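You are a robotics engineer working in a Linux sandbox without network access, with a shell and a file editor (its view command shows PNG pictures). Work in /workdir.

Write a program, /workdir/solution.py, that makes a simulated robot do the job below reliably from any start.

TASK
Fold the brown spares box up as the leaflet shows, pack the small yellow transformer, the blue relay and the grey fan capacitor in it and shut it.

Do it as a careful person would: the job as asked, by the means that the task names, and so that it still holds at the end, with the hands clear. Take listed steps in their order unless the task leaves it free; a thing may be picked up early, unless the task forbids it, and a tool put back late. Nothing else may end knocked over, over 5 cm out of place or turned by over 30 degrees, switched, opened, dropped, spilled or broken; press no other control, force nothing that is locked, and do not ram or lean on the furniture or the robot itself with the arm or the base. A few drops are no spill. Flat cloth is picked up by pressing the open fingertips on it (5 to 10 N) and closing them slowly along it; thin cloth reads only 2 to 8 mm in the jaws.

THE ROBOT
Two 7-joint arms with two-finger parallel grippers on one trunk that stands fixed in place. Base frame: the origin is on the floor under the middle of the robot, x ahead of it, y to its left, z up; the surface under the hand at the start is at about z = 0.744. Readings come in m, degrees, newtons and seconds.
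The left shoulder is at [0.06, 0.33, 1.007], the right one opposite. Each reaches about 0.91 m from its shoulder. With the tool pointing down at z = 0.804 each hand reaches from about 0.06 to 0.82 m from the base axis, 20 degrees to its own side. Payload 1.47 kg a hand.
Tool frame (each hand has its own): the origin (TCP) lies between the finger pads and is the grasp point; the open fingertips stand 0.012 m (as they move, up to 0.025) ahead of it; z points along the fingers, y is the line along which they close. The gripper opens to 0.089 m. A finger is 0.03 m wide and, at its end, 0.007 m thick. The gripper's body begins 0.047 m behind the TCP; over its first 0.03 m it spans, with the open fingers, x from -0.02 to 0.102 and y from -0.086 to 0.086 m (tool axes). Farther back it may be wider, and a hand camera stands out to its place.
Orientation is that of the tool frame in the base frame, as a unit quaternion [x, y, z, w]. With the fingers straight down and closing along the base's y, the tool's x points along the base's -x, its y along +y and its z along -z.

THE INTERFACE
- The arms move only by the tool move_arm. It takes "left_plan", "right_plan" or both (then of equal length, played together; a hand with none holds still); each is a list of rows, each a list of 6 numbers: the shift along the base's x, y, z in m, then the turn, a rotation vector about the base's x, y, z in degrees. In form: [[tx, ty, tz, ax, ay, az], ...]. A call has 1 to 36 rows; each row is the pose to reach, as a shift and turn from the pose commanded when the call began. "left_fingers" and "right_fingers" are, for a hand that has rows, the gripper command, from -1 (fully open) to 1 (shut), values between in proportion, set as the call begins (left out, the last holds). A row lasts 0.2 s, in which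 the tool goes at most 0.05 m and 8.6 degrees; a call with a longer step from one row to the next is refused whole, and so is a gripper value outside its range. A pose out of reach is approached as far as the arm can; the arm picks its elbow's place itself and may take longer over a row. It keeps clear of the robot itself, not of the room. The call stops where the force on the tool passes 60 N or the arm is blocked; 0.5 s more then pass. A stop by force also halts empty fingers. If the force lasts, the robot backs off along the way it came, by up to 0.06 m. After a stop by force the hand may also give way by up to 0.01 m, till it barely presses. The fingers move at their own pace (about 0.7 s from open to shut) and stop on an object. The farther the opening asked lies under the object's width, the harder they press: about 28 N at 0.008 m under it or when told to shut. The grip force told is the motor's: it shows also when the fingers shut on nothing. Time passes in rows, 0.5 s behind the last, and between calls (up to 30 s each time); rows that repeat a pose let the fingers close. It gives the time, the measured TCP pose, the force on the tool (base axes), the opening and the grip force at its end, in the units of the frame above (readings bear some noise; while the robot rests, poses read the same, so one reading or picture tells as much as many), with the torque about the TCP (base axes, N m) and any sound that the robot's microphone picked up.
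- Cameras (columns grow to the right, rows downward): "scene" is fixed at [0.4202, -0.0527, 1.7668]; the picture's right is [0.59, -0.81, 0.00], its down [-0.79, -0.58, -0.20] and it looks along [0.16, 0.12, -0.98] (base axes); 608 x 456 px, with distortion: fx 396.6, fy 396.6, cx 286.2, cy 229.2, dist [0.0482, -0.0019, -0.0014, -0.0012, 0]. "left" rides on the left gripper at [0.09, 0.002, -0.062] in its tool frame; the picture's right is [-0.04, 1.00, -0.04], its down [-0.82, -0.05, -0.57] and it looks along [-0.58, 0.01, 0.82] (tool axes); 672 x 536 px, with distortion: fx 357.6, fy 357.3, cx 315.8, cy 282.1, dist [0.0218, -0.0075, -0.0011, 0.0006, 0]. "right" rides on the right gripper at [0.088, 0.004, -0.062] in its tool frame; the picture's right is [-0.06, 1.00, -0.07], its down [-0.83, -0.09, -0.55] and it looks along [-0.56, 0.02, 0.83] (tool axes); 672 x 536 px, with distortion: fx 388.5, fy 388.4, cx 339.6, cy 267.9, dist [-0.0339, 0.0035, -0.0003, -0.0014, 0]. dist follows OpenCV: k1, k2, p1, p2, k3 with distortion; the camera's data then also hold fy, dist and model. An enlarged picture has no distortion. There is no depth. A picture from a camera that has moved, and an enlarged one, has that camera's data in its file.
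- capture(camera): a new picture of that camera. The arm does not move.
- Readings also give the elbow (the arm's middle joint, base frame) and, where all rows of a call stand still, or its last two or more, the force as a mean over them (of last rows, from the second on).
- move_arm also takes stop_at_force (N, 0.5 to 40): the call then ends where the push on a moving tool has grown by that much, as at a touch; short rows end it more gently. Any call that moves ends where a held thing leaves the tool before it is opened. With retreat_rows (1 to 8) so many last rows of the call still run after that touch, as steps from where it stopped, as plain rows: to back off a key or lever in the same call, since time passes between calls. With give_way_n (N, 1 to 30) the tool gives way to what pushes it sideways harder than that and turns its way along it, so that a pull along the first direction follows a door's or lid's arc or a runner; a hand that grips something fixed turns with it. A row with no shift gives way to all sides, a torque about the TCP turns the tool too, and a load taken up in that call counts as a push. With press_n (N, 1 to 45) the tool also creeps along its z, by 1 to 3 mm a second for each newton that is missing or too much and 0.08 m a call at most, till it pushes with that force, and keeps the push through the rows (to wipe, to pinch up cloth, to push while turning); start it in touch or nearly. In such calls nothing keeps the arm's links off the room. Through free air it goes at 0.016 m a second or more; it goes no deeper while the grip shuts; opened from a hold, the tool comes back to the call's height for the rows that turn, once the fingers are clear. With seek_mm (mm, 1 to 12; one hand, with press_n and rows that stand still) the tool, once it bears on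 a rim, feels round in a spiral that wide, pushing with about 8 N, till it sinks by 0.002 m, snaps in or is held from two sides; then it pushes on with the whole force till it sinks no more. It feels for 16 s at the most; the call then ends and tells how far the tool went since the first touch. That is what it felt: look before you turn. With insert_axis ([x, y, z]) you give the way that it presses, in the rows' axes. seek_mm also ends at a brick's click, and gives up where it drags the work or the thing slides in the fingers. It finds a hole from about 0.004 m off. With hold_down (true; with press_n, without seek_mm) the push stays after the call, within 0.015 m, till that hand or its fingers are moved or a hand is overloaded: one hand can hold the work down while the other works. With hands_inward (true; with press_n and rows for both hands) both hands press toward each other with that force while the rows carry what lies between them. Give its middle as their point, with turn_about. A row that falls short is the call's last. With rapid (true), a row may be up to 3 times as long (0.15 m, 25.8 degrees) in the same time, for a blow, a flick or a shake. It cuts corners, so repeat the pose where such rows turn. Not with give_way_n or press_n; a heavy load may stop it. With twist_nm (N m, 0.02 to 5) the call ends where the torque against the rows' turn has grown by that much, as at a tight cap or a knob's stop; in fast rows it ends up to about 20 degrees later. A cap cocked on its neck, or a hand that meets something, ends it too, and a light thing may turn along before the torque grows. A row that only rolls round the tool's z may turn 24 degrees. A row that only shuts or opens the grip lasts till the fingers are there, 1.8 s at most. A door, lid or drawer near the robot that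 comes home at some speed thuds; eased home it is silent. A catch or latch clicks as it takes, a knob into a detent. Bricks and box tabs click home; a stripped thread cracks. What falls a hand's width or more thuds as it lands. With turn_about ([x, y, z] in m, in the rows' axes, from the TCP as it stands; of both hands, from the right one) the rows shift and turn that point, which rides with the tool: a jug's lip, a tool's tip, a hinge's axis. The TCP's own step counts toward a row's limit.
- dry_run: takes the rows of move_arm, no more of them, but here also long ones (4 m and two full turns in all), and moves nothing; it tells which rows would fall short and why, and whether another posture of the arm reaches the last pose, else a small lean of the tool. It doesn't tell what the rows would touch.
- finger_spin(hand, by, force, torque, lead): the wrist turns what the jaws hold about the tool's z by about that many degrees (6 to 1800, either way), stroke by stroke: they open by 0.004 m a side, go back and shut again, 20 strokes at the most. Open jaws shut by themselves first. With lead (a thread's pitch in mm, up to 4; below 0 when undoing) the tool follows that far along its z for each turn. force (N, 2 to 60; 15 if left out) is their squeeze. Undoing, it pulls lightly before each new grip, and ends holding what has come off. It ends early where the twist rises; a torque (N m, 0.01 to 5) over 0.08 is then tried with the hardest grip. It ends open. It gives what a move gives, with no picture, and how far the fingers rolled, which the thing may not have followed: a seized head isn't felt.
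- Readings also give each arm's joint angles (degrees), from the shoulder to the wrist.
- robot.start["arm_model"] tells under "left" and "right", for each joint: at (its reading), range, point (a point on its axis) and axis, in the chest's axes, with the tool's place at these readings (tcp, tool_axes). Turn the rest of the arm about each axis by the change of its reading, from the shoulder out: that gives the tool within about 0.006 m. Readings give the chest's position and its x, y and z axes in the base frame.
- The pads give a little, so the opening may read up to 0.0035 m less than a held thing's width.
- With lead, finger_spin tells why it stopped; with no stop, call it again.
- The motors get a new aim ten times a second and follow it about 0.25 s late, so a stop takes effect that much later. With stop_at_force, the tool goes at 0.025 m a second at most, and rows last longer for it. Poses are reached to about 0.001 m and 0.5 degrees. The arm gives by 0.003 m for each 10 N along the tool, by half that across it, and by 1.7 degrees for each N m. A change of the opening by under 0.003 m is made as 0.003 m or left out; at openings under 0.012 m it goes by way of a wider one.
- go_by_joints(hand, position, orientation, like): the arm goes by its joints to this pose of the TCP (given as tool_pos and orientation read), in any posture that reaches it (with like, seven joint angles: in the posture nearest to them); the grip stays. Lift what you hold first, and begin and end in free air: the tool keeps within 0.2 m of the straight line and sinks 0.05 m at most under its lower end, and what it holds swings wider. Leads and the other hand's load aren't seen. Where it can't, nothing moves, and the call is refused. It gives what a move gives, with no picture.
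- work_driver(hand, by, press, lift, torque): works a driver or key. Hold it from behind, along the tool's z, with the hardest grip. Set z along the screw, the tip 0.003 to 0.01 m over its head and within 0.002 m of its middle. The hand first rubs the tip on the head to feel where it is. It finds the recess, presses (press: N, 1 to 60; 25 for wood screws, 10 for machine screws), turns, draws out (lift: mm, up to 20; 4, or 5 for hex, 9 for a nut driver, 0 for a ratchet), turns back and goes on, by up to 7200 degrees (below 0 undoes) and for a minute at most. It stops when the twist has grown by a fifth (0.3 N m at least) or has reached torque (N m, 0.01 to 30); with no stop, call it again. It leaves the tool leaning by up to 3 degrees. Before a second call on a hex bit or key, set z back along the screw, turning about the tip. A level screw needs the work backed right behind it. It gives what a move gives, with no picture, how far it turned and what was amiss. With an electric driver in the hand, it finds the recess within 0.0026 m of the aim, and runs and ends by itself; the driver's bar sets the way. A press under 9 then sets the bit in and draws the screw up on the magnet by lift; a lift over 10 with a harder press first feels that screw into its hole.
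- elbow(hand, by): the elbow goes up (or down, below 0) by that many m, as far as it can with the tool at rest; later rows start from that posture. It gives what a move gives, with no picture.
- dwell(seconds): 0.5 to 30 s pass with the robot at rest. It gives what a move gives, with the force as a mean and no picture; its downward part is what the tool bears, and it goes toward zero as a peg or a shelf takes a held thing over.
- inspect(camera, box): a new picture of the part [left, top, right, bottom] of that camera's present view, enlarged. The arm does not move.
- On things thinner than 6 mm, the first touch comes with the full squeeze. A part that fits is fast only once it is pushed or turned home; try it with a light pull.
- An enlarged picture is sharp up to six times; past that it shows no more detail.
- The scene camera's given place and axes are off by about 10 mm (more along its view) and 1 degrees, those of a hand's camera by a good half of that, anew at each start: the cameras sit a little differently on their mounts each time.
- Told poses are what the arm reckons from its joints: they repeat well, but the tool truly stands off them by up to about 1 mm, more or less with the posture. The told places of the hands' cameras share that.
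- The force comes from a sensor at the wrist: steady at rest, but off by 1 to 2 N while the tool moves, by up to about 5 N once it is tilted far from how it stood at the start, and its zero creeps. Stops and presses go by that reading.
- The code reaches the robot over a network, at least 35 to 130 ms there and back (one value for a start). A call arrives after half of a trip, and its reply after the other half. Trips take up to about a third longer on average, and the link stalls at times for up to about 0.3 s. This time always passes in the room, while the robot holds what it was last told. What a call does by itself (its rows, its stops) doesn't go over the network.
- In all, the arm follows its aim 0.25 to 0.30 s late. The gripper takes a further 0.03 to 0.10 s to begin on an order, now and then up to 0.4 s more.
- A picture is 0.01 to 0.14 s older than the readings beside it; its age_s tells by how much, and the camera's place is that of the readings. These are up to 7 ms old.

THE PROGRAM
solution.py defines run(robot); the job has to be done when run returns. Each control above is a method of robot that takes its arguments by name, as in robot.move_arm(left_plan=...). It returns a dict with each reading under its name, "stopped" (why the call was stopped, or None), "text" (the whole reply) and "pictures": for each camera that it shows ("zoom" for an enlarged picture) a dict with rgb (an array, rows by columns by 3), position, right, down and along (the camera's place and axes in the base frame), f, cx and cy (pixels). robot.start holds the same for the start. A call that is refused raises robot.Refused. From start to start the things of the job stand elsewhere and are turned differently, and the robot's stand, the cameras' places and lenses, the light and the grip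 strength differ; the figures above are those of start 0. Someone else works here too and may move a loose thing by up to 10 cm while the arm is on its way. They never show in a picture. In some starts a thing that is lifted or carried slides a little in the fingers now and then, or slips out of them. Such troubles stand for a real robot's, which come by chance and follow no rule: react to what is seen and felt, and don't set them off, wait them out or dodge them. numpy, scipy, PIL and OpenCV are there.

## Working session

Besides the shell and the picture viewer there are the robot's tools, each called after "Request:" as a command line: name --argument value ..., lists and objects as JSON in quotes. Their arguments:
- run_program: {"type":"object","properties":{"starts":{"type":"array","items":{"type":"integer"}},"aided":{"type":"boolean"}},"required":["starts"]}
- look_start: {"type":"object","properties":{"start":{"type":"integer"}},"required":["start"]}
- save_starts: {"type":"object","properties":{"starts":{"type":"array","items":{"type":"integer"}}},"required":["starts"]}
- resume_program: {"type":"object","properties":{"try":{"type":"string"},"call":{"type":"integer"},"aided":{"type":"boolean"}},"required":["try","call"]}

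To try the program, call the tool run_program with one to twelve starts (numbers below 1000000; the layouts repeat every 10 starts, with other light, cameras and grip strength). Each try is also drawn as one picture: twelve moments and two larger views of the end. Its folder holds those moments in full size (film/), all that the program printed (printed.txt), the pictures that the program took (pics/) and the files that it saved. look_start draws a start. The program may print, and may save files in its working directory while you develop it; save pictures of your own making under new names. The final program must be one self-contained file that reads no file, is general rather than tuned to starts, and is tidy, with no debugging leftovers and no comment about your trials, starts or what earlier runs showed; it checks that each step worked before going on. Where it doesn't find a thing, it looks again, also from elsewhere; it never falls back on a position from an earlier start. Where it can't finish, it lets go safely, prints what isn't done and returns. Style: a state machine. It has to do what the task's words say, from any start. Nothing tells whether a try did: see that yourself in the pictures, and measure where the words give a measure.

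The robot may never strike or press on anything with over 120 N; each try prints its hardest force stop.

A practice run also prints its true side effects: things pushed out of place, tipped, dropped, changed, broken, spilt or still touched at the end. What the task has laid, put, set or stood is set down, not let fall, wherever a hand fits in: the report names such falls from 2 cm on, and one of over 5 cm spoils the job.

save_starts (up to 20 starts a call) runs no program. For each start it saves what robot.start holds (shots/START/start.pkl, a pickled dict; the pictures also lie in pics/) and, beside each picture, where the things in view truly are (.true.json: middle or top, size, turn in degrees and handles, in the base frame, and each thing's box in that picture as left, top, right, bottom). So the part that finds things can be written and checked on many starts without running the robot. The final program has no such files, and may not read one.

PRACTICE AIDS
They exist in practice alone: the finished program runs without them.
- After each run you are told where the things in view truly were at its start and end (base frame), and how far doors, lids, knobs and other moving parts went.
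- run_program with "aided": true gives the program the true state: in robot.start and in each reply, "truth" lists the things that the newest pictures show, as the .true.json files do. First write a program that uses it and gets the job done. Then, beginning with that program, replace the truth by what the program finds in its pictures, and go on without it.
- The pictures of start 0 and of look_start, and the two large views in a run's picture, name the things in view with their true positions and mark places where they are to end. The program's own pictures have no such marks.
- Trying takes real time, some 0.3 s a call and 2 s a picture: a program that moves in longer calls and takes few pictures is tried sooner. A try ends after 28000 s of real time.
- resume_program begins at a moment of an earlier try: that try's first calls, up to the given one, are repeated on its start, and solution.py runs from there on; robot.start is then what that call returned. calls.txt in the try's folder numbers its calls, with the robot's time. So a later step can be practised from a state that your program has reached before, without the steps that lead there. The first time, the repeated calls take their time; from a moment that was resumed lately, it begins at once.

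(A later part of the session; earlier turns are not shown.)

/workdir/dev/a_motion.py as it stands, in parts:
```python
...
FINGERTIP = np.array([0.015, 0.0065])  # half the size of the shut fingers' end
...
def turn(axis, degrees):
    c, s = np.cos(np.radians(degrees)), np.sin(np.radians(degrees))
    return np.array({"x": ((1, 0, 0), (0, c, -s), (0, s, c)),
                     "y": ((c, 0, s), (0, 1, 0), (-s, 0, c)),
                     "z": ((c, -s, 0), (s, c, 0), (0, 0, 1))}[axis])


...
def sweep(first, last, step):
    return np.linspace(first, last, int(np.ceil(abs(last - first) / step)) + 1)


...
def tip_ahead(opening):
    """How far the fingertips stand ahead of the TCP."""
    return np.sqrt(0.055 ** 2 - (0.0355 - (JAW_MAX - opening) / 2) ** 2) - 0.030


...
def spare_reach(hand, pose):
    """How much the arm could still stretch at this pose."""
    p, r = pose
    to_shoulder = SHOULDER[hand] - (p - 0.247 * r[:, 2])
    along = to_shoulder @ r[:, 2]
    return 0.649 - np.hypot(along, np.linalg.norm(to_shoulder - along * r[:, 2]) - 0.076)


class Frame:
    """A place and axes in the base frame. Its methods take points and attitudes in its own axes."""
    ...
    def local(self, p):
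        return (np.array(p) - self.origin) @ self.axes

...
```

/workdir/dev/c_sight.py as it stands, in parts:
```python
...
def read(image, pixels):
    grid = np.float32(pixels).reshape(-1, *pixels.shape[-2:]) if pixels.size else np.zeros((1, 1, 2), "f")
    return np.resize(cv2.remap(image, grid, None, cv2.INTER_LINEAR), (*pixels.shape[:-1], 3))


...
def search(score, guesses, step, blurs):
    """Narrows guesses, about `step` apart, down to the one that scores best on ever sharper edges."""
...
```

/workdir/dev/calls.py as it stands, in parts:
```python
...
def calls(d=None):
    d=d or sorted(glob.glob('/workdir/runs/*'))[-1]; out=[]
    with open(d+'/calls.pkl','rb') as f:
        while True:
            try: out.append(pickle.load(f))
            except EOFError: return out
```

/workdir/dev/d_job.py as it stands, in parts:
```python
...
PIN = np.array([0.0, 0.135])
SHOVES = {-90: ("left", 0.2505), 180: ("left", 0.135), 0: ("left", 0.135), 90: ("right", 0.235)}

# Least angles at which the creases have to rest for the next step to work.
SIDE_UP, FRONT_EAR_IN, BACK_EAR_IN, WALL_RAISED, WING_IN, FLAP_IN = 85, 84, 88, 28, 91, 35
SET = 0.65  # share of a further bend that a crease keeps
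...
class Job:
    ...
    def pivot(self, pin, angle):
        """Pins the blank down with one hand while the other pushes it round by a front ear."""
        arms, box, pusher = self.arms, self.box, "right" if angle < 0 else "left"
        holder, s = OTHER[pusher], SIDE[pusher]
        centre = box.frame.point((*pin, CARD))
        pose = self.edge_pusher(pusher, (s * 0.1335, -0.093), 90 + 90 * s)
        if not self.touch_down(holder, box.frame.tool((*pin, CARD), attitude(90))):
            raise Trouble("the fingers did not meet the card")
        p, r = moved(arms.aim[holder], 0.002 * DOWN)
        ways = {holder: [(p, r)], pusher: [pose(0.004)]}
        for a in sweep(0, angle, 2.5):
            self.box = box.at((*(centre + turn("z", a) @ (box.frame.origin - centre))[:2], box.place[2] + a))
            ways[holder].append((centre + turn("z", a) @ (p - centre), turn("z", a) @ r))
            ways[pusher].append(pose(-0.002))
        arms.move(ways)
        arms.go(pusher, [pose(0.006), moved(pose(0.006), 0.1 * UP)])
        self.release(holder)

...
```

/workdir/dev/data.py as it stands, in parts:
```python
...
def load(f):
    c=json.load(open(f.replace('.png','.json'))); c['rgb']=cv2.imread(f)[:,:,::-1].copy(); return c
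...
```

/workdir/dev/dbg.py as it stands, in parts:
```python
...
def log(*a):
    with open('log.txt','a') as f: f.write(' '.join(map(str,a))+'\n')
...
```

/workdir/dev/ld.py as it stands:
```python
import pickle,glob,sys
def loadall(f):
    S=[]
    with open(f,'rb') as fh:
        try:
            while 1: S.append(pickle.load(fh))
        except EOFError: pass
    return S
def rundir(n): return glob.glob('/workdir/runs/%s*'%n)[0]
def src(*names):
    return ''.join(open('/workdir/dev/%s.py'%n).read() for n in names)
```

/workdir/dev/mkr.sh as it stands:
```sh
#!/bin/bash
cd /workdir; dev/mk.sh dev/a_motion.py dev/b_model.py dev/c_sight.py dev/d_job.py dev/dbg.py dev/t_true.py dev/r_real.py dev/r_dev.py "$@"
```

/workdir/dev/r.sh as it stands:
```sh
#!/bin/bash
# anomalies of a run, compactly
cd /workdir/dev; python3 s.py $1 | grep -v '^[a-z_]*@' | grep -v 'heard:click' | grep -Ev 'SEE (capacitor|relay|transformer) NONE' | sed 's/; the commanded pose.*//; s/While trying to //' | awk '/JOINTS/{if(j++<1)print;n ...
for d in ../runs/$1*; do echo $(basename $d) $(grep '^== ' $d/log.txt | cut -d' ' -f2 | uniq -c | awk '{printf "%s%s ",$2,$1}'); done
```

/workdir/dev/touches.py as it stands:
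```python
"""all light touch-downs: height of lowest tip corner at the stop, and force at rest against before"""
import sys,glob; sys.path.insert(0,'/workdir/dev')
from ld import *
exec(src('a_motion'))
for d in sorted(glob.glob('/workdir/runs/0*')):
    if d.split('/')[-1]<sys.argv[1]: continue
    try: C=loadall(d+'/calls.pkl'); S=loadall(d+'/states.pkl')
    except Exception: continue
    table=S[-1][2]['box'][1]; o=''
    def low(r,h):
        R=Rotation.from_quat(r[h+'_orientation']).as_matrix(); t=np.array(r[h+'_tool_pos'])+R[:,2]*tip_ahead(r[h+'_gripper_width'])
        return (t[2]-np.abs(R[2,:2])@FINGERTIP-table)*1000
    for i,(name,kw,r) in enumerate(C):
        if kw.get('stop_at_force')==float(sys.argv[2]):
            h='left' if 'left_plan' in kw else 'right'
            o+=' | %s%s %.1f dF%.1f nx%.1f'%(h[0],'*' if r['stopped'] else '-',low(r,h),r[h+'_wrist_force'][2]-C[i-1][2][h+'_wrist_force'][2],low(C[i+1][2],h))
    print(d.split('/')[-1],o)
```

```bash
cd /workdir; cat > tmp/q.py <<'E'
import sys,glob; sys.path.insert(0,'/workdir/dev')
from ld import *
exec(src('a_motion'))
for d in sorted(glob.glob('/workdir/runs/06[04]*')+glob.glob('/workdir/runs/059*6')+glob.glob('/workdir/runs/05[36]*6')):
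    C=loadall(d+'/calls.pkl'); S=loadall(d+'/states.pkl'); table=S[-1][2]['box'][1]
    def low(r,h='right'):
        R=Rotation.from_quat(r[h+'_orientation']).as_matrix(); t=np.array(r[h+'_tool_pos'])+R[:,2]*tip_ahead(r[h+'_gripper_width'])
        return (t[2]-np.abs(R[2,:2])@FINGERTIP-table)*1000,t,R
    for i,(name,kw,r) in enumerate(C):
        if kw.get('stop_at_force') in (2.5,3.5) and 'right_plan' in kw and r['right_gripper_width']<0.002 and C[i-1][1].get('stop_at_force')==6:
            l,t,R=low(r)
            if t[0]>0.7: print(d[-11:],'%.1f'%l,np.round(t[:2]*1000),'lean %.0f spare %.0f'%(np.degrees(np.arccos(-R[2,2])),1000*spare_reach('right',(np.array(r['right_tool_pos']),R))),np.round(r['right_joint angles']).astype(int),'before %.1f'%low(C[i-1][2])[0],r['stopped'][8:17])
E
python3 tmp/q.py
```

```text
/053_start6 -0.4 [762. -80.] lean 24 spare 82 [26 54 -8 81  2 22 11] before 7.4 in row 9 
056_start16 -1.2 [770. -85.] lean 26 spare 79 [  6  56  17  78 -41  26  39] before 6.0 in row 9 
/059_start6 1.6 [759. -80.] lean 18 spare 61 [  7  58  20  72 -31  37  27] before 6.1 in row 7 
/060_start6 0.2 [759. -81.] lean 18 spare 59 [22 56 -3 72 -2 34 12] before 6.4 in row 9 
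064_start25 -0.5 [ 755. -150.] lean 13 spare 65 [14 52  2 75 -8 41 23] before 4.8 in row 8 
064_start26 3.7 [771. -72.] lean 21 spare 57 [  8  59  19  70 -31  35  27] before 6.6 in row 8 
064_start26 3.2 [771. -73.] lean 21 spare 57 [24 57 -5 71  0 31 10] before 6.8 in row 8 
064_start26 2.5 [770. -73.] lean 21 spare 58 [23 57 -4 72 -1 31 11] before 5.7 in row 7 
064_start26 2.3 [770. -72.] lean 21 spare 59 [23 57 -3 72 -1 30 11] before 7.3 in row 9 
064_start26 1.7 [771. -73.] lean 21 spare 58 [23 57 -3 72 -2 30 12] before 7.2 in row 9 
064_start27 -0.0 [ 723. -152.] lean 13 spare 91 [ 12  47   5  84 -15  38  36] before 5.5 in row 8 
064_start29 0.8 [ 774. -150.] lean 17 spare 61 [18 55 -4 73 -2 36 19] before 5.2 in row 9 
064_start30 -1.6 [ 760. -133.] lean 15 spare 64 [16 54  1 74 -8 38 21] before 5.5 in row 11
064_start31 0.0 [805. -88.] lean 27 spare 54 [17 58  2 70 -5 25  5] before 6.8 in row 9 
```

```bash
cd /workdir; python3 - <<'E'
import json,glob,numpy as np
exec(open('dev/a_motion.py').read()); 
TAB=[(0.453,-1.5),(0.450,-6.2),(0.443,6.3),(0.493,2),(0.461,0.3),(0.454,-5.7),(0.419,7.1),(0.432,3.4),(0.413,0.75),(0.480,-6.2)]
for s in list(range(10))+[16]:
    T={}
    for f in glob.glob(f'shots/{s}/**/*.true.json',recursive=True):
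        j=json.load(open(f)); j=j if isinstance(j,list) else j.get('things',j)
        for t in j: T[t['name']]=t
    B=Frame((TAB[s%10][0],0,0),turn('z',TAB[s%10][1])); o=str(s)
    for n,t in T.items():
        if any(k in n for k in ('spares','transformer','relay','capacitor')): continue
        c=t.get('centre') or t.get('top'); l=B.local(c)
        if 'size' in t and abs(l[1])<0.62 and l[0]<0.6 and 'leaflet' not in n: o+=' | %s b(%.2f,%.2f) %s y%.0f'%(n,l[0],l[1],np.round(t['size'],3).tolist(),t.get('yaw',0)-TAB[s%10][1])
    print(o)
E
ls runs/064_start26/film
```

```text
0
1
2
3
4
5
6
7
8
9
16
00_0s.png
01_41s.png
02_78s.png
03_115s.png
04_161s.png
05_234s.png
06_372s.png
07_518s.png
08_674s.png
09_790s.png
10_924s.png
11_1039s.png
```

```bash
cd /workdir; python3 - <<'E'
import json,glob
for f in glob.glob('shots/6/**/*scene*.true.json',recursive=True):
    j=json.load(open(f)); j=j if isinstance(j,list) else j['things']
    for t in j:
        if 'spares' not in t['name']: print({k:v for k,v in t.items() if k!='box'})
E
python3 - <<'E'
from PIL import Image
d='/workdir/runs/064_start26/film/'
ims=[Image.open(d+f).convert('RGB') for f in ('04_161s.png','05_234s.png','06_372s.png')]
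print(ims[0].size); W,H=ims[0].size
o=Image.new('RGB',(1350,450))
for k,i in enumerate(ims): o.paste(i.crop((int(W*.45),0,W,int(W*.55))).resize((450,450),Image.LANCZOS),(450*k,0))
o.save('/workdir/tmp/a.png')
E
```

```text
{'name': 'small yellow transformer', 'centre': [0.492, 0.037, 0.743], 'size': [0.041, 0.035, 0.022], 'yaw': 130.0, 'tilt': 0, 'foot_top_z': [0.732, 0.754]}
{'name': 'blue relay', 'centre': [0.709, -0.012, 0.742], 'size': [0.045, 0.029, 0.021], 'yaw': -70.0, 'tilt': 0, 'foot_top_z': [0.732, 0.753]}
{'name': 'grey fan capacitor', 'centre': [0.503, 0.106, 0.741], 'size': [0.046, 0.037, 0.018], 'yaw': -33.0, 'tilt': 0, 'foot_top_z': [0.732, 0.75]}
(640, 400)
```

View /workdir/tmp/a.png

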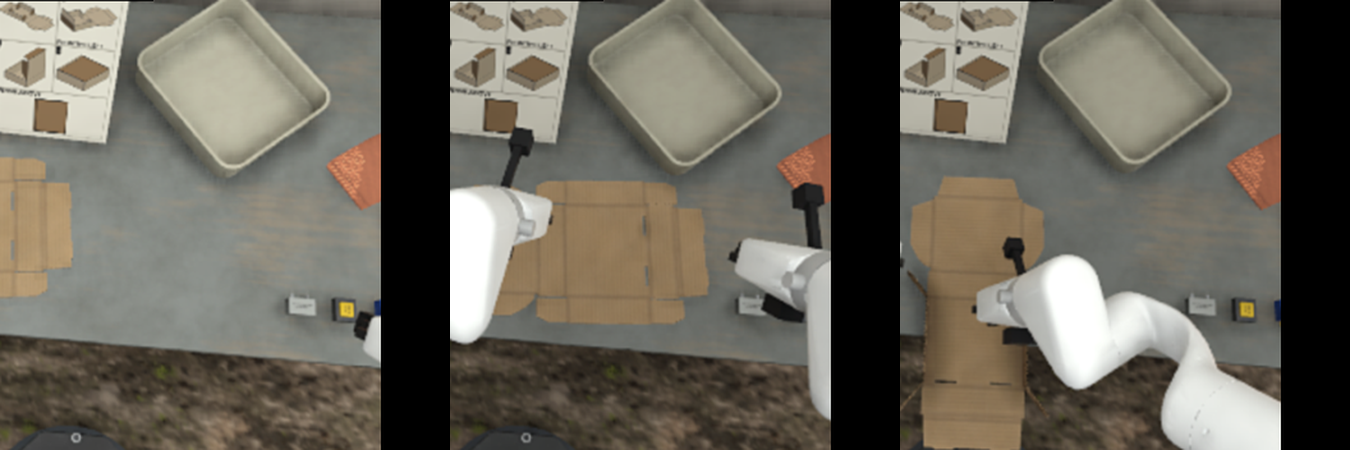

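```bash
cd /workdir; for s in 23 24 25 27 28 29 30 31 32; do echo $s $(grep "SEE bench" runs/064_start$s/log.txt | cut -c11-50) $(sed -n '/== sides/,/LS1/p' runs/064_start$s/log.txt | grep -o "box(.*t[0-9]" | head -n -1| sed 's/box//; s/,7[0-9][0-9])/)/; s/t0//' | tr '\n' ' '); done; python3 - <<'E'
import sys,glob; sys.path.insert(0,'/workdir/dev')
from ld import *
import numpy as np
for d in sorted(glob.glob('/workdir/runs/064*')):
    C=loadall(d+'/calls.pkl'); o=d[-2:]
    for i,(n,kw,r) in enumerate(C[:230]):
        if 'left_plan' in kw and 'right_plan' in kw and r['left_tool_pos'][2]<0.8 and not ('left_plan' in C[i+1][1] and 'right_plan' in C[i+1][1]):
            o+=' | L%s R%s'%(np.round(r['left_joint angles']).astype(int)[[3,6]],np.round(r['right_joint angles']).astype(int)[[0,1,2,3,6]])
    print(o)
E
```

```text
23 [0.4926 0. 0.7339] 2.8 (0.493, 2) (519,-3)y-29 (482,104)y-86 (482,104)y-86 (482,104)y-86 (485,103)y-84t6 (487,103)y-84t1 (488,104)y-84 (488,104)y-84 (489,104)y-84 (489,105)y-84 (490,105)y-84 (492,105)y-84 (492,104)y-84 (493,104)y-84 (496,104)y-84 (496,104)y-84 (497,103)y-84 (559,83)y3 (559,83)y3 (560,83)y3 (560,82)y3 (561,82)y3 (561,82)y3 (561,82)y3 (561,82)y2 (562,82)y2 (563,82)y2 (561,83)y3 (562,83)y3 (562,82)y3 (562,83)y3 (562,83)y3 (563,83)y3 (564,84)y2 (565,84)y2 (565,85)y2 (567,84)y2 (581,73)y-90 (580,74)y-90 (580,74)y-90t1 (550,23)y-62 (561,47)y-74 (561,46)y-74 (580,72)y-90 (580,77)y-90t1 (582,77)y-90t1 (582,74)y-90t1 (580,71)y-90 (580,72)y-90 (619,107)y71 (619,107)y72 (596,-29)y0 (627,26)y31 (629,26)y32 (621,106)y71 (619,110)y72 (616,107)y71 (619,111)y72 (618,109)y72 (618,107)y72 (604,15)y0 (603,15)y-1 (603,15)y0 (606,13)y0 (603,13)y0 (603,14)y-1 (603,16)y0 (603,14)y0
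24 [0.4639 0. 0.7462] 0.6 (0.461, 0.3) (487,8)y-49 (452,105)y-87 (453,105)y-87t7 (455,105)y-87 (456,105)y-87t3 (456,106)y-87t1 (457,106)y-87 (458,106)y-87 (459,106)y-87 (459,107)y-87 (459,106)y-87 (465,109)y-88 (465,108)y-88 (468,108)y-87 (468,109)y-88 (533,80)y0 (534,80)y0 (534,79)y0 (535,79)y0 (535,79)y-1 (535,80)y-1 (535,79)y-1 (535,80)y-1 (535,79)y-1 (535,80)y-1 (536,78)y-1 (549,69)y-90 (550,69)y-90 (522,19)y-61 (533,43)y-73 (549,70)y-90 (550,74)y-90 (552,74)y-90 (553,73)y-90 (553,71)y-90 (596,98)y72 (596,99)y72 (595,99)y72 (572,-35)y1 (603,19)y32 (597,98)y72 (596,101)y72 (596,102)y72 (595,101)y72 (595,99)y72 (594,99)y72 (574,14)y0 (573,9)y0 (574,11)y0 (574,10)y0
25 [0.4588 0. 0.75 ] -6.5 (0.454, -5.7 (601,-53)y-2 (463,84)y-83 (465,108)y-93 (465,109)y-93 (466,108)y-92t3 (468,109)y-92t1 (469,109)y-93 (470,109)y-93 (470,110)y-93 (471,110)y-93 (472,110)y-93 (473,110)y-93 (474,110)y-93 (479,110)y-92 (479,109)y-92 (479,110)y-92 (537,71)y-7 (538,71)y-7 (539,71)y-7 (539,70)y-7 (540,70)y-7 (539,72)y-7 (540,72)y-7 (539,72)y-7 (539,71)y-7 (539,72)y-7 (540,72)y-7 (540,71)y-7 (556,60)y-89 (556,60)y-90 (527,10)y-61 (534,33)y-73 (549,60)y-90 (551,63)y-90 (556,63)y-89 (557,63)y-90 (556,62)y-90 (556,61)y-90 (596,84)y72 (578,-50)y1 (610,3)y33 (605,81)y72 (605,83)y73 (602,82)y72 (601,82)y72 (568,0)y0 (568,-6)y0 (567,-6)y0 (567,-5)y0 (567,-6)y0 (567,-5)y0
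27 [0.4336 0. 0.7489] 3.7 (0.432, 3.4) (582,-37)y-9 (426,106)y-83 (486,28)y-44 (422,105)y-84 (423,105)y-83t4 (424,105)y-83t3 (425,106)y-84t1 (425,105)y-84 (425,106)y-84 (427,106)y-84 (433,109)y-84 (434,109)y-84 (435,109)y-84 (436,109)y-84 (436,107)y-84 (499,84)y4 (500,84)y4 (500,83)y4 (500,83)y3 (501,83)y3 (501,82)y3 (501,83)y3 (501,82)y3 (502,81)y4 (519,76)y-90 (519,76)y-90 (519,76)y-90 (488,25)y-60 (489,25)y-60 (500,50)y-73 (500,49)y-73 (519,77)y-90 (520,81)y-90t1 (522,80)y-89t1 (521,79)y-90t1 (519,76)y-90 (519,78)y-90t1 (519,77)y-90 (558,105)y72 (536,-29)y1 (566,28)y33 (565,28)y33 (558,105)y72 (558,109)y72 (555,107)y72 (556,107)y72 (556,105)y72 (556,105)y72 (557,106)y72 (542,17)y0 (541,16)y0 (542,15)y0 (542,16)y0 (542,16)y0 (542,14)y0
28 [0.4174 0. 0.7408] 0.9 (0.413, 0.75) (463,-12)y-32 (464,-12)y-32 (409,103)y-89 (412,105)y-89 (412,106)y-89 (415,103)y-87t4 (413,100)y-86 (416,104)y-88t2 (416,104)y-88 (416,103)y-88 (411,102)y-88 (412,104)y-88 (413,104)y-88 (413,105)y-88 (414,104)y-88 (412,103)y-88 (414,102)y-88 (415,103)y-88 (413,103)y-88 (415,102)y-88 (416,102)y-88 (418,102)y-88 (419,102)y-88 (418,102)y-88 (414,103)y-88 (486,81)y1 (486,82)y1 (487,81)y1 (488,81)y1 (489,82)y1 (487,82)y1 (489,81)y1 (490,81)y1 (490,82)y1 (490,81)y1 (490,82)y1 (491,83)y1 (491,82)y1 (492,84)y1 (494,86)y1 (495,86)y1 (495,87)y1 (493,85)y1 (493,84)y1 (492,84)y1 (505,73)y-90 (506,73)y-90 (479,22)y-61 (478,22)y-61 (489,47)y-73 (487,46)y-74 (486,46)y-74 (505,73)y-90 (506,77)y-90t1 (509,75)y-90 (508,77)y-90t1 (507,76)y-90 (505,73)y-90 (548,100)y72 (548,101)y72 (547,101)y72 (525,-34)y1 (525,-34)y0 (556,21)y32 (547,101)y72 (549,104)y72 (547,103)y72 (547,102)y72 (547,100)y72 (547,100)y72 (548,101)y72 (547,101)y72 (527,10)y0 (527,11)y0 (526,12)y0 (525,12)y0 (525,11)y0 (525,12)y0 (525,11)y0 (525,10)y0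 (524,12)y0 (525,13)y0 (525,14)y0
29 [0.4883 0. 0.7424] -6.7 (0.48, -6.2) (621,-52)y-2 (622,-52)y-2 (492,84)y-83 (495,108)y-93 (494,108)y-93 (496,109)y-93 (498,108)y-92t4 (497,106)y-92 (499,108)y-93t1 (499,108)y-93 (497,108)y-93 (499,109)y-93 (500,109)y-93 (500,110)y-93 (499,109)y-93 (500,108)y-93 (501,108)y-93 (502,108)y-93 (500,108)y-93 (502,108)y-93 (502,107)y-93 (507,108)y-93 (503,108)y-93 (503,109)y-92 (567,73)y-7 (569,72)y-7 (570,72)y-7 (569,72)y-7 (570,72)y-7 (571,72)y-7 (571,71)y-7 (571,72)y-7 (572,72)y-7 (572,71)y-7 (572,72)y-7 (572,71)y-7 (572,72)y-7 (573,72)y-7 (574,73)y-7 (574,74)y-7 (575,74)y-7 (574,73)y-7 (575,72)y-7 (584,59)y-90 (555,7)y-61 (565,31)y-73 (565,32)y-73 (582,59)y-90 (582,61)y-90 (583,61)y-89 (583,62)y-90 (584,59)y-90 (630,84)y72 (608,-51)y1 (640,4)y32 (633,84)y72 (633,87)y73 (629,85)y72 (630,87)y72 (630,86)y72 (629,84)y72 (600,-2)y0 (597,-5)y0 (597,-4)y0 (598,-5)y0 (599,-4)y0 (599,-5)y0 (599,-4)y0 (599,-5)y0 (599,-9)y-1
30 [0.4507 0. 0.7451] -1.6 (0.453, -1.5 (603,-42)y1 (604,-42)y1 (604,-43)y1 (445,83)y-83 (444,103)y-90 (443,103)y-90 (445,105)y-90 (448,103)y-89t5 (447,101)y-89 (450,103)y-90t2 (450,103)y-90 (445,103)y-90 (447,105)y-90 (448,105)y-90 (448,106)y-90 (448,105)y-90 (446,104)y-90 (448,103)y-90 (449,103)y-90 (447,103)y-90 (449,102)y-90 (453,103)y-90 (449,104)y-90 (449,105)y-90 (522,78)y-2 (522,78)y-2 (525,77)y-2 (526,79)y-1 (526,79)y-2 (526,78)y-2 (524,78)y-2 (526,78)y-2 (527,78)y-2 (527,77)y-2 (527,78)y-2 (527,77)y-2 (528,78)y-2 (529,79)y-2 (529,78)y-2 (531,81)y-2 (532,81)y-2 (530,79)y-2 (531,79)y-1 (542,68)y-90 (513,16)y-61 (512,16)y-60 (521,41)y-73 (522,41)y-73 (522,40)y-73 (540,68)y-90 (541,72)y-90 (542,71)y-90 (542,69)y-90 (541,69)y-90 (541,68)y-90 (585,94)y72 (585,95)y72 (584,95)y72 (562,-40)y1 (593,15)y33 (594,15)y32 (594,15)y33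 (585,94)y72 (587,98)y72 (583,95)y72 (584,95)y72 (583,93)y72 (586,95)y72 (585,95)y72 (561,7)y0 (559,5)y0 (560,5)y0 (561,6)y0 (560,4)y0 (561,5)y0 (561,7)y1 (561,8)y1 (560,7)y1 (561,8)y1
31 [0.452 0. 0.7494] -6.1 (0.45, -6.2) (630,-44)y16 (464,41)y-63 (459,109)y-92 (458,109)y-92 (494,22)y-53 (494,21)y-53 (457,102)y-96 (458,103)y-96 (460,103)y-95t4 (462,103)y-96t2 (463,103)y-96 (461,103)y-96 (462,103)y-96 (462,104)y-96 (463,104)y-96 (463,105)y-96 (463,104)y-96 (463,105)y-96 (462,104)y-96 (463,103)y-96 (464,103)y-96 (465,103)y-96 (469,102)y-96 (469,103)y-96 (466,103)y-96 (466,104)y-96 (530,73)y-6 (531,72)y-6 (532,73)y-6 (532,72)y-6 (531,73)y-6 (533,72)y-6 (534,72)y-6 (534,73)y-6 (534,72)y-6 (534,73)y-6 (535,74)y-6 (535,73)y-6 (536,73)y-6 (549,60)y-90 (518,8)y-61 (528,33)y-74 (542,59)y-90 (543,63)y-90 (544,63)y-90 (545,61)y-90 (546,60)y-90 (592,87)y72 (592,86)y72 (571,-48)y1 (604,3)y32 (599,84)y72 (599,87)y72 (596,85)y72 (596,88)y72 (596,87)y72 (596,86)y72 (563,0)y0 (563,-4)y0 (566,-2)y1 (563,-4)y0 (563,-3)y0 (563,-2)y0
32 [0.4423 0. 0.7353] 6.2 (0.443, 6.3) (511,-18)y-24 (512,-19)y-24 (421,100)y-84 (420,100)y-84 (423,103)y-84 (424,103)y-84 (427,97)y-80t5 (424,95)y-80 (427,100)y-82t1 (426,98)y-82 (421,99)y-82 (423,101)y-82 (423,102)y-82 (424,102)y-82 (423,102)y-82 (424,101)y-82 (421,99)y-82 (424,98)y-82 (425,98)y-82 (424,98)y-82 (425,99)y-82 (422,99)y-82 (425,98)y-82 (428,99)y-82 (427,99)y-82 (422,100)y-82 (503,88)y6 (506,87)y6 (507,89)y6 (503,88)y6 (506,87)y6 (507,87)y6 (507,90)y6 (507,88)y6 (507,87)y6 (509,89)y6 (511,91)y6 (514,94)y6 (515,94)y6 (512,91)y6 (511,91)y6 (512,90)y6 (521,79)y-90 (521,80)y-90 (494,28)y-60 (504,52)y-73 (503,52)y-73 (521,79)y-90 (522,83)y-90 (524,82)y-89 (524,83)y-90 (523,80)y-90 (521,79)y-90 (521,80)y-90 (562,114)y72 (539,-23)y1 (571,34)y33 (571,33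)y33 (562,112)y72 (564,116)y73 (560,114)y72 (562,114)y72 (562,112)y72 (563,112)y72 (563,114)y72 (563,113)y72 (563,114)y72 (551,21)y0 (548,20)y0 (547,21)y-1 (547,20)y-1 (546,19)y-1 (547,20)y-1 (547,21)y-1 (547,20)y-1 (546,19)y-1 (547,19)y-1 (547,20)y-1 (547,19)y-1 (547,21)y-1 (547,22)y-1
23 | L[99 46] R[ 33  17   7 136 131]
24 | L[100  39] R[ 32  12  11 141 137]
25 | L[97 29] R[ 55  12  -9 140 139]
26 | L[114  46] R[ 67  10 -20 148 122]
27 | L[106  36] R[ 42   8   3 146 132] | L[150  16] R[41 54  1 68 -6] | L[118  30] R[ 39   8   6 146 134]
28 | L[114  41] R[ 16  10  30 147 146]
29 | L[90 28] R[ 63  17 -19 136 131]
30 | L[102  34] R[ 56  12 -11 143 134]
31 | L[100  28] R[ 64  11 -17 142 137] | L[150  -4] R[25 61 26 60 11] | L[108  30] R[ -5  17  48 141 162]
32 | L[107  57] R[ 36  12   7 145 131]
```

```bash
cd /workdir; python3 - <<'E'
d=open('dev/d_job.py').read()
def rep(x,y):
    global d
    assert d.count(x)==1,(x,d.count(x)); d=d.replace(x,y)
rep('pushes it round by a front ear.','pushes it round by the inner wall.')
rep('(s * 0.1335, -0.093)','(s * 0.0827, -0.157)')
rep('for a in sweep(0, angle, 2.5):','for a in sweep(0, angle - s * PIN_CREEP, 2.5):')
rep('''SHOVES = {''','''SHOVES = {''')
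rep('''
# Least angles''','''PIN_CREEP = 1.5  # degrees of a turn that are lost as the card creeps under the pin

# Least angles''')
open('dev/d_job.py','w').write(d)
E
cat > tmp/piv.py <<'E'

MAXTROUBLE=4
def _fs(self,hand): raise Enough
Job.fold_side=_fs
E
cat > dev/piv.py <<'E'
"""pivot results of a run"""
import sys,glob,re; sys.path.insert(0,'/workdir/dev')
from ld import *
import numpy as np
for d in sorted(glob.glob('/workdir/runs/%s*'%sys.argv[1])):
    C=loadall(d+'/calls.pkl'); t=open(d+'/log.txt').read(); x,a=map(float,re.search(r'SEE bench \[(\S+) .*\] (\S+)',t).groups())
    t=t[t.index('== sides'):]; t=re.split(r'\n[^\n]* LS1',t)[0]
    o=d[-3:]+' goal %.0f %.1f '%(1000*(x-0.01-0.1*np.sin(np.radians(a))),a-90)+' '.join(re.findall(r'SEE track v2 (\([^)]*\))',t)[1:])
    for i,(n,kw,r) in enumerate(C[:230]):
        if 'left_plan' in kw and 'right_plan' in kw and r['left_tool_pos'][2]<0.8 and not ('left_plan' in C[i+1][1] and 'right_plan' in C[i+1][1]):
            o+=' | R%s'%(np.round(r['right_joint angles']).astype(int)[[1,2,3,6]])
    print(o)
E
dev/mkr.sh tmp/piv.py
```

```text
(no output)
```

Request:
run_program --starts '[26,28,31,29]' --aided true

```text
start 26: the program ran to its end; ended at 222 s after 123 calls; force stops 0; side effects: none; picture: runs/065_start26/film.png
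truly, at the start (base frame, m): brown spares box middle [0.575, 0.323, 0.733], turned 13.0 degrees; small yellow transformer middle [0.492, 0.037, 0.743], turned 130.0 degrees; brown spares box inside top [0.574, 0.325, 0.735], turned 13.0 degrees; blue relay middle [0.709, -0.012, 0.742], turned -70.0 degrees; grey fan capacitor middle [0.503, 0.106, 0.741], turned -33.0 degrees; brown spares box left back ear middle [0.445, 0.396, 0.733], turned to 0.0 degrees (shut 90.0, open 0.0); brown spares box left side middle [0.467, 0.299, 0.733], turned to 0.0 degrees (shut 90.0, open 0.0); brown spares box left lid wing middle [0.433, 0.495, 0.733], turned to 0.0 degrees (shut 90.0, open 0.0); brown spares box back wall middle [0.552, 0.421, 0.733], turned to -0.0 degrees (shut 90.0, open 0.0); brown spares box left front ear middle [0.489, 0.199, 0.733], turned to -0.0 degrees (shut 90.0, open 0.0); brown spares box lid middle [0.531, 0.514, 0.733], turned to 0.0 degrees (shut 90.0, open 0.0); brown spares box inner wall middle [0.609, 0.172, 0.733], turned to 0.0 degrees (shut 90.0, open 0.0); brown spares box wall top middle [0.603, 0.198, 0.733], turned to -0.0 degrees (shut 90.0, open 0.0); brown spares box front wall middle [0.597, 0.225, 0.733], turned to -0.0 degrees (shut 90.0, open 0.0); brown spares box lid flap middle [0.511, 0.603, 0.733], turned to 0.0 degrees (shut 90.0, open 0.0); brown spares box right back ear middle [0.66, 0.445, 0.733], turned to 0.0 degrees (shut 90.0, open 0.0)
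truly, at the end (base frame, m): brown spares box middle [0.401, 0.104, 0.733], turned -84.0 degrees; brown spares box inside top [0.403, 0.104, 0.735], turned -84.0 degrees; blue relay middle [0.566, -0.425, 0.742], turned -173.0 degrees; grey fan capacitor middle [0.551, -0.276, 0.741], turned -83.0 degrees; brown spares box left back ear middle [0.489, 0.225, 0.734], turned to 0.0 degrees (shut 90.0, open 0.0); brown spares box right side middle [0.413, -0.006, 0.733], turned to 0.0 degrees (shut 90.0, open 0.0); brown spares box right back ear middle [0.513, 0.005, 0.734], turned to 0.0 degrees (shut 90.0, open 0.0); brown spares box left side middle [0.389, 0.214, 0.733], turned to 0.0 degrees (shut 90.0, open 0.0); brown spares box left lid wing middle [0.589, 0.225, 0.733], turned to 0.1 degrees (shut 90.0, open 0.0); brown spares box back wall middle [0.501, 0.115, 0.733], turned to -0.6 degrees (shut 90.0, open 0.0); brown spares box right front ear middle [0.311, -0.017, 0.733], turned to 0.0 degrees (shut 90.0, open 0.0); brown spares box right lid wing middle [0.61, 0.026, 0.733], turned to 0.0 degrees (shut 90.0, open 0.0); brown spares box left front ear middle [0.287, 0.203, 0.733], turned to 0.0 degrees (shut 90.0, open 0.0); brown spares box lid middle [0.596, 0.125, 0.733], turned to 0.4 degrees (shut 90.0, open 0.0); brown spares box front wall middle [0.301, 0.093, 0.732], turned to -1.2 degrees (shut 90.0, open 0.0); brown spares box wall top middle [0.274, 0.09, 0.731], turned to -0.5 degrees (shut 90.0, open 0.0)
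truly, parts that move: brown spares box left back ear turns from 90 (shut) to 0 (open) degrees: 0 at the start, 0 to 0 on the way, 0 at the end; brown spares box left side turns from 90 (shut) to 0 (open) degrees: 0 at the start, 0 to 0 on the way, 0 at the end; brown spares box left lid wing turns from 90 (shut) to 0 (open) degrees: 0 at the start, 0 to 0.1 on the way, 0.1 at the end; brown spares box back wall turns from 90 (shut) to 0 (open) degrees: -0 at the start, -0.7 to -0 on the way, -0.6 at the end; brown spares box left front ear turns from 90 (shut) to 0 (open) degrees: -0 at the start, -0 to -0 on the way, 0 at the end; brown spares box lid turns from 90 (shut) to 0 (open) degrees: 0 at the start, 0 to 0.4 on the way, 0.4 at the end; brown spares box inner wall turns from 90 (shut) to 0 (open) degrees: 0 at the start, -0.2 to 0 on the way, -0.2 at the end; brown spares box wall top turns from 90 (shut) to 0 (open) degrees: -0 at the start, -0.5 to -0 on the way, -0.5 at the end

start 28: the program ran to its end; ended at 195 s after 114 calls; force stops 0; side effects: none; picture: runs/065_start28/film.png
truly, at the start (base frame, m): brown spares box middle [0.573, 0.196, 0.742], turned -33.0 degrees; small yellow transformer middle [0.647, -0.034, 0.752], turned 178.0 degrees; brown spares box inside top [0.574, 0.197, 0.744], turned -33.0 degrees; blue relay middle [0.542, -0.064, 0.752], turned -163.0 degrees; grey fan capacitor middle [0.559, -0.249, 0.75], turned 83.0 degrees; brown spares box back wall middle [0.628, 0.281, 0.742], turned to -0.0 degrees (shut 90.0, open 0.0); brown spares box left back ear middle [0.534, 0.34, 0.742], turned to 0.0 degrees (shut 90.0, open 0.0); brown spares box left side middle [0.48, 0.256, 0.742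], turned to 0.0 degrees (shut 90.0, open 0.0); brown spares box right back ear middle [0.72, 0.221, 0.742], turned to 0.0 degrees (shut 90.0, open 0.0); brown spares box lid middle [0.679, 0.361, 0.742], turned to 0.0 degrees (shut 90.0, open 0.0); brown spares box right side middle [0.667, 0.136, 0.742], turned to 0.0 degrees (shut 90.0, open 0.0); brown spares box front wall middle [0.519, 0.111, 0.742], turned to -0.0 degrees (shut 90.0, open 0.0); brown spares box left lid wing middle [0.596, 0.418, 0.742], turned to 0.0 degrees (shut 90.0, open 0.0); brown spares box right lid wing middle [0.765, 0.31, 0.742], turned to 0.0 degrees (shut 90.0, open 0.0); brown spares box wall top middle [0.504, 0.088, 0.742], turned to -0.0 degrees (shut 90.0, open 0.0); brown spares box left front ear middle [0.425, 0.169, 0.742], turned to -0.0 degrees (shut 90.0, open 0.0)
truly, at the end (base frame, m): brown spares box middle [0.408, 0.105, 0.742], turned -91.0 degrees; small yellow transformer middle [0.513, -0.288, 0.752], turned -179.0 degrees; brown spares box inside top [0.409, 0.105, 0.744], turned -91.0 degrees; blue relay middle [0.509, -0.363, 0.752], turned -179.0 degrees; grey fan capacitor middle [0.512, -0.439, 0.75], turned 91.0 degrees; brown spares box right back ear middle [0.507, -0.007, 0.742], turned to 0.0 degrees (shut 90.0, open 0.0); brown spares box left back ear middle [0.509, 0.214, 0.742], turned to 0.0 degrees (shut 90.0, open 0.0); brown spares box left side middle [0.409, 0.216, 0.742], turned to 0.0 degrees (shut 90.0, open 0.0); brown spares box right side middle [0.406, -0.006, 0.742], turned to 0.0 degrees (shut 90.0, open 0.0); brown spares box right lid wing middle [0.606, 0.002, 0.742], turned to 0.0 degrees (shut 90.0, open 0.0); brown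 spares box left lid wing middle [0.608, 0.203, 0.742], turned to 0.0 degrees (shut 90.0, open 0.0); brown spares box left front ear middle [0.307, 0.217, 0.742], turned to -0.0 degrees (shut 90.0, open 0.0); brown spares box right front ear middle [0.304, -0.004, 0.742], turned to 0.0 degrees (shut 90.0, open 0.0); brown spares box back wall middle [0.508, 0.104, 0.742], turned to -0.0 degrees (shut 90.0, open 0.0); brown spares box lid middle [0.604, 0.103, 0.742], turned to 0.0 degrees (shut 90.0, open 0.0); brown spares box front wall middle [0.307, 0.106, 0.742], turned to -0.8 degrees (shut 90.0, open 0.0)
truly, parts that move: brown spares box back wall turns from 90 (shut) to 0 (open) degrees: -0 at the start, -0 to -0 on the way, -0 at the end; brown spares box left back ear turns from 90 (shut) to 0 (open) degrees: 0 at the start, 0 to 0 on the way, 0 at the end; brown spares box left side turns from 90 (shut) to 0 (open) degrees: 0 at the start, 0 to 0 on the way, 0 at the end; brown spares box right back ear turns from 90 (shut) to 0 (open) degrees: 0 at the start, 0 to 0 on the way, 0 at the end; brown spares box lid turns from 90 (shut) to 0 (open) degrees: 0 at the start, 0 to 0 on the way, 0 at the end; brown spares box right side turns from 90 (shut) to 0 (open) degrees: 0 at the start, 0 to 0 on the way, 0 at the end; brown spares box front wall turns from 90 (shut) to 0 (open) degrees: -0 at the start, -0.8 to -0 on the way, -0.8 at the end; brown spares box left lid wing turns from 90 (shut) to 0 (open) degrees: 0 at the start, 0 to 0 on the way, 0 at the end

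start 31: the program ran to its end; ended at 208 s after 130 calls; force stops 0; side effects: wash basket is still touched; picture: runs/065_start31/film.png
truly, at the start (base frame, m): brown spares box middle [0.599, 0.141, 0.751], turned 17.0 degrees; small yellow transformer middle [0.513, -0.128, 0.762], turned -59.0 degrees; brown spares box inside top [0.598, 0.143, 0.752], turned 17.0 degrees; blue relay middle [0.691, -0.077, 0.76], turned -148.0 degrees; grey fan capacitor middle [0.635, -0.163, 0.76], turned 164.0 degrees; brown spares box left back ear middle [0.464, 0.204, 0.751], turned to 0.0 degrees (shut 90.0, open 0.0); brown spares box left side middle [0.493, 0.109, 0.751], turned to 0.0 degrees (shut 90.0, open 0.0); brown spares box left lid wing middle [0.445, 0.302, 0.751], turned to 0.0 degrees (shut 90.0, open 0.0); brown spares box left front ear middle [0.523, 0.011, 0.751], turned to -0.0 degrees (shut 90.0, open 0.0); brown spares box back wall middle [0.569, 0.237, 0.751], turned to -0.0 degrees (shut 90.0, open 0.0); brown spares box lid middle [0.541, 0.329, 0.751], turned to -0.0 degrees (shut 90.0, open 0.0); brown spares box front wall middle [0.629, 0.045, 0.751], turned to -0.0 degrees (shut 90.0, open 0.0); brown spares box inner wall middle [0.645, -0.007, 0.751], turned to -0.0 degrees (shut 90.0, open 0.0); brown spares box wall top middle [0.637, 0.019, 0.751], turned to -0.0 degrees (shut 90.0, open 0.0); brown spares box right back ear middle [0.675, 0.269, 0.751], turned to 0.0 degrees (shut 90.0, open 0.0); brown spares box right side middle [0.705, 0.174, 0.751], turned to 0.0 degrees (shut 90.0, open 0.0)
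truly, at the end (base frame, m): brown spares box middle [0.631, -0.044, 0.751], turned 16.0 degrees; small yellow transformer middle [0.503, -0.372, 0.762], turned -6.0 degrees; brown spares box inside top [0.631, -0.043, 0.752], turned 16.0 degrees; blue relay middle [0.504, -0.297, 0.76], turned 174.0 degrees; brown spares box right front ear middle [0.766, -0.112, 0.751], turned to 0.0 degrees (shut 90.0, open 0.0); brown spares box inner wall middle [0.675, -0.193, 0.751], turned to -0.0 degrees (shut 90.0, open 0.0); brown spares box wall top middle [0.667, -0.167, 0.751], turned to -0.0 degrees (shut 90.0, open 0.0); brown spares box front wall middle [0.659, -0.141, 0.751], turned to 0.0 degrees (shut 90.0, open 0.0); brown spares box right side middle [0.737, -0.013, 0.751], turned to 0.0 degrees (shut 90.0, open 0.0); beige wash basket middle [0.898, -0.312, 0.779], turned 3.0 degrees; brown spares box left front ear middle [0.554, -0.174, 0.751], turned to 0.0 degrees (shut 90.0, open 0.0); brown spares box lid middle [0.576, 0.144, 0.751], turned to 0.0 degrees (shut 90.0, open 0.0); brown spares box back wall middle [0.603, 0.052, 0.751], turned to -0.0 degrees (shut 90.0, open 0.0); brown spares box right back ear middle [0.709, 0.083, 0.751], turned to 0.0 degrees (shut 90.0, open 0.0); brown spares box right lid wing middle [0.671, 0.175, 0.751], turned to 0.0 degrees (shut 90.0, open 0.0); brown spares box left side middle [0.525, -0.075, 0.751], turned to -0.0 degrees (shut 90.0, open 0.0)
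truly, parts that move: brown spares box left back ear turns from 90 (shut) to 0 (open) degrees: 0 at the start, 0 to 0 on the way, 0 at the end; brown spares box left side turns from 90 (shut) to 0 (open) degrees: 0 at the start, 0 to 0 on the way, -0 at the end; brown spares box left lid wing turns from 90 (shut) to 0 (open) degrees: 0 at the start, 0 to 0 on the way, 0 at the end; brown spares box left front ear turns from 90 (shut) to 0 (open) degrees: -0 at the start, -0 to -0 on the way, 0 at the end; brown spares box back wall turns from 90 (shut) to 0 (open) degrees: -0 at the start, -0 to -0 on the way, -0 at the end; brown spares box lid turns from 90 (shut) to 0 (open) degrees: -0 at the start, -0 to -0 on the way, 0 at the end; brown spares box front wall turns from 90 (shut) to 0 (open) degrees: -0 at the start, -0 to -0 on the way, 0 at the end; brown spares box inner wall turns from 90 (shut) to 0 (open) degrees: -0 at the start, -0 to -0 on the way, -0 at the end

start 29: the program ran to its end; ended at 216 s after 125 calls; force stops 0; side effects: none; picture: runs/065_start29/film.png
truly, at the start (base frame, m): brown spares box middle [0.629, 0.14, 0.744], turned -2.0 degrees; small yellow transformer middle [0.785, 0.085, 0.753], turned 30.0 degrees; brown spares box inside top [0.629, 0.141, 0.745], turned -2.0 degrees; blue relay middle [0.76, -0.1, 0.753], turned 154.0 degrees; grey fan capacitor middle [0.653, -0.187, 0.752], turned -82.0 degrees; brown spares box left back ear middle [0.522, 0.244, 0.744], turned to 0.0 degrees (shut 90.0, open 0.0); brown spares box left side middle [0.518, 0.144, 0.744], turned to -0.0 degrees (shut 90.0, open 0.0); brown spares box left front ear middle [0.514, 0.041, 0.744], turned to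 -0.0 degrees (shut 90.0, open 0.0); brown spares box left lid wing middle [0.536, 0.343, 0.744], turned to 0.0 degrees (shut 90.0, open 0.0); brown spares box inner wall middle [0.623, -0.015, 0.744], turned to 0.0 degrees (shut 90.0, open 0.0); brown spares box wall top middle [0.624, 0.012, 0.744], turned to -0.0 degrees (shut 90.0, open 0.0); brown spares box back wall middle [0.632, 0.24, 0.744], turned to -0.0 degrees (shut 90.0, open 0.0); brown spares box front wall middle [0.625, 0.039, 0.744], turned to -0.0 degrees (shut 90.0, open 0.0); brown spares box lid middle [0.636, 0.336, 0.744], turned to 0.0 degrees (shut 90.0, open 0.0)
truly, at the end (base frame, m): brown spares box middle [0.497, 0.109, 0.744], turned -97.0 degrees; small yellow transformer middle [0.547, -0.299, 0.753], turned -7.0 degrees; brown spares box inside top [0.498, 0.109, 0.745], turned -97.0 degrees; blue relay middle [0.531, -0.372, 0.753], turned 174.0 degrees; grey fan capacitor middle [0.531, -0.448, 0.752], turned -97.0 degrees; brown spares box right side middle [0.484, -0.001, 0.744], turned to 0.0 degrees (shut 90.0, open 0.0); brown spares box left front ear middle [0.408, 0.231, 0.744], turned to -0.0 degrees (shut 90.0, open 0.0); brown spares box left side middle [0.51, 0.219, 0.744], turned to 0.0 degrees (shut 90.0, open 0.0); brown spares box right front ear middle [0.382, 0.011, 0.744], turned to -0.0 degrees (shut 90.0, open 0.0); brown spares box right back ear middle [0.583, -0.013, 0.744], turned to 0.0 degrees (shut 90.0, open 0.0); brown spares box front wall middle [0.397, 0.121, 0.743], turned to -1.1 degrees (shut 90.0, open 0.0); brown spares box left back ear middle [0.609, 0.207, 0.744], turned to 0.0 degrees (shut 90.0, open 0.0); brown spares box wall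 top middle [0.369, 0.124, 0.743], turned to -0.6 degrees (shut 90.0, open 0.0); brown spares box inner wall middle [0.343, 0.127, 0.742], turned to -0.3 degrees (shut 90.0, open 0.0); brown spares box back wall middle [0.597, 0.097, 0.744], turned to -0.0 degrees (shut 90.0, open 0.0); brown spares box right lid wing middle [0.683, -0.014, 0.744], turned to 0.1 degrees (shut 90.0, open 0.0)
truly, parts that move: brown spares box left back ear turns from 90 (shut) to 0 (open) degrees: 0 at the start, 0 to 0 on the way, 0 at the end; brown spares box left side turns from 90 (shut) to 0 (open) degrees: -0 at the start, -0 to -0 on the way, 0 at the end; brown spares box left front ear turns from 90 (shut) to 0 (open) degrees: -0 at the start, -0 to -0 on the way, -0 at the end; brown spares box left lid wing turns from 90 (shut) to 0 (open) degrees: 0 at the start, 0 to 0 on the way, 0 at the end; brown spares box inner wall turns from 90 (shut) to 0 (open) degrees: 0 at the start, -0.3 to 0 on the way, -0.3 at the end; brown spares box wall top turns from 90 (shut) to 0 (open) degrees: -0 at the start, -0.6 to -0 on the way, -0.6 at the end; brown spares box back wall turns from 90 (shut) to 0 (open) degrees: -0 at the start, -0 to -0 on the way, -0 at the end; brown spares box front wall turns from 90 (shut) to 0 (open) degrees: -0 at the start, -1.3 to -0 on the way, -1.1 at the end
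```

```bash
cd /workdir; dev/r.sh 065; python3 dev/piv.py 065; python3 dev/touches.py 065 3.5 | sed 's/ dF[-0-9.]*//g; s/ nx[-0-9.]*//g' | python3 -c "
import sys
for l in sys.stdin:
    p=l.strip().split(' | '); print(p[0][4:],'|'.join(x for x in p[1:] if float(x.split()[1])<5))"
```

```text
##### 065_start26 123 221.6 s capture
GAVE UP  
##### 065_start28 114 194.9 s capture
GAVE UP  
##### 065_start29 125 216.3 s capture
GAVE UP  
##### 065_start31 130 208.0 s move_arm
    PRINT fold the sides up: the fingers did not come down beside the card
    PRINT fold the sides up: the fingers did not come down beside the card
    PRINT fold the sides up: the fingers did not come down beside the card
    PRINT fold the sides up: the fingers did not come down beside the card
GAVE UP  
065_start26 survey1 clear4 sides3 GAVE1
065_start28 survey1 clear4 sides3 GAVE1
065_start29 survey1 clear4 sides3 GAVE1
065_start31 survey1 clear4 sides5 GAVE1
t26 goal 399 -82.8 (598 -13 11.3) (402 105 -83.2) | R[ 10  21 149 150]
t28 goal 406 -89.0 (463 -11 -32.4) (407 104 -90.7) | R[ 12  34 146 164]
t29 goal 490 -96.7 (620 -52 -2.1) (498 109 -96.4) | R[ 18 -14 134 148]
t31 goal 453 -96.2 (631 -43 16.5) (631 -43 16.6) (631 -43 16.5) (631 -43 16.5)
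start26  l* 2.9|l* 2.9|l* 0.3|l* 0.3|r* 1.0|r* 0.9|l* 3.3|l* 3.3
start28  l* 3.0|l* 3.0|l* -0.3|l* -0.3|r* -0.1|r* -0.1|l* 2.9|l* 2.9|l* 2.9
start29  l* 2.9|l* 3.0|l* -0.0|l* -0.0|r* 0.6|r* 0.5|l* 3.0|l* 3.0Traceback (most recent call last):
  File "/workdir/dev/touches.py", line 16, in <module>
    o+=' | %s%s %.1f dF%.1f nx%.1f'%(h[0],'*' if r['stopped'] else '-',low(r,h),r[h+'_wrist_force'][2]-C[i-1][2][h+'_wrist_force'][2],low(C[i+1][2],h))
                                                                                                                                          ~^^^^^
IndexError: list index out of range
```

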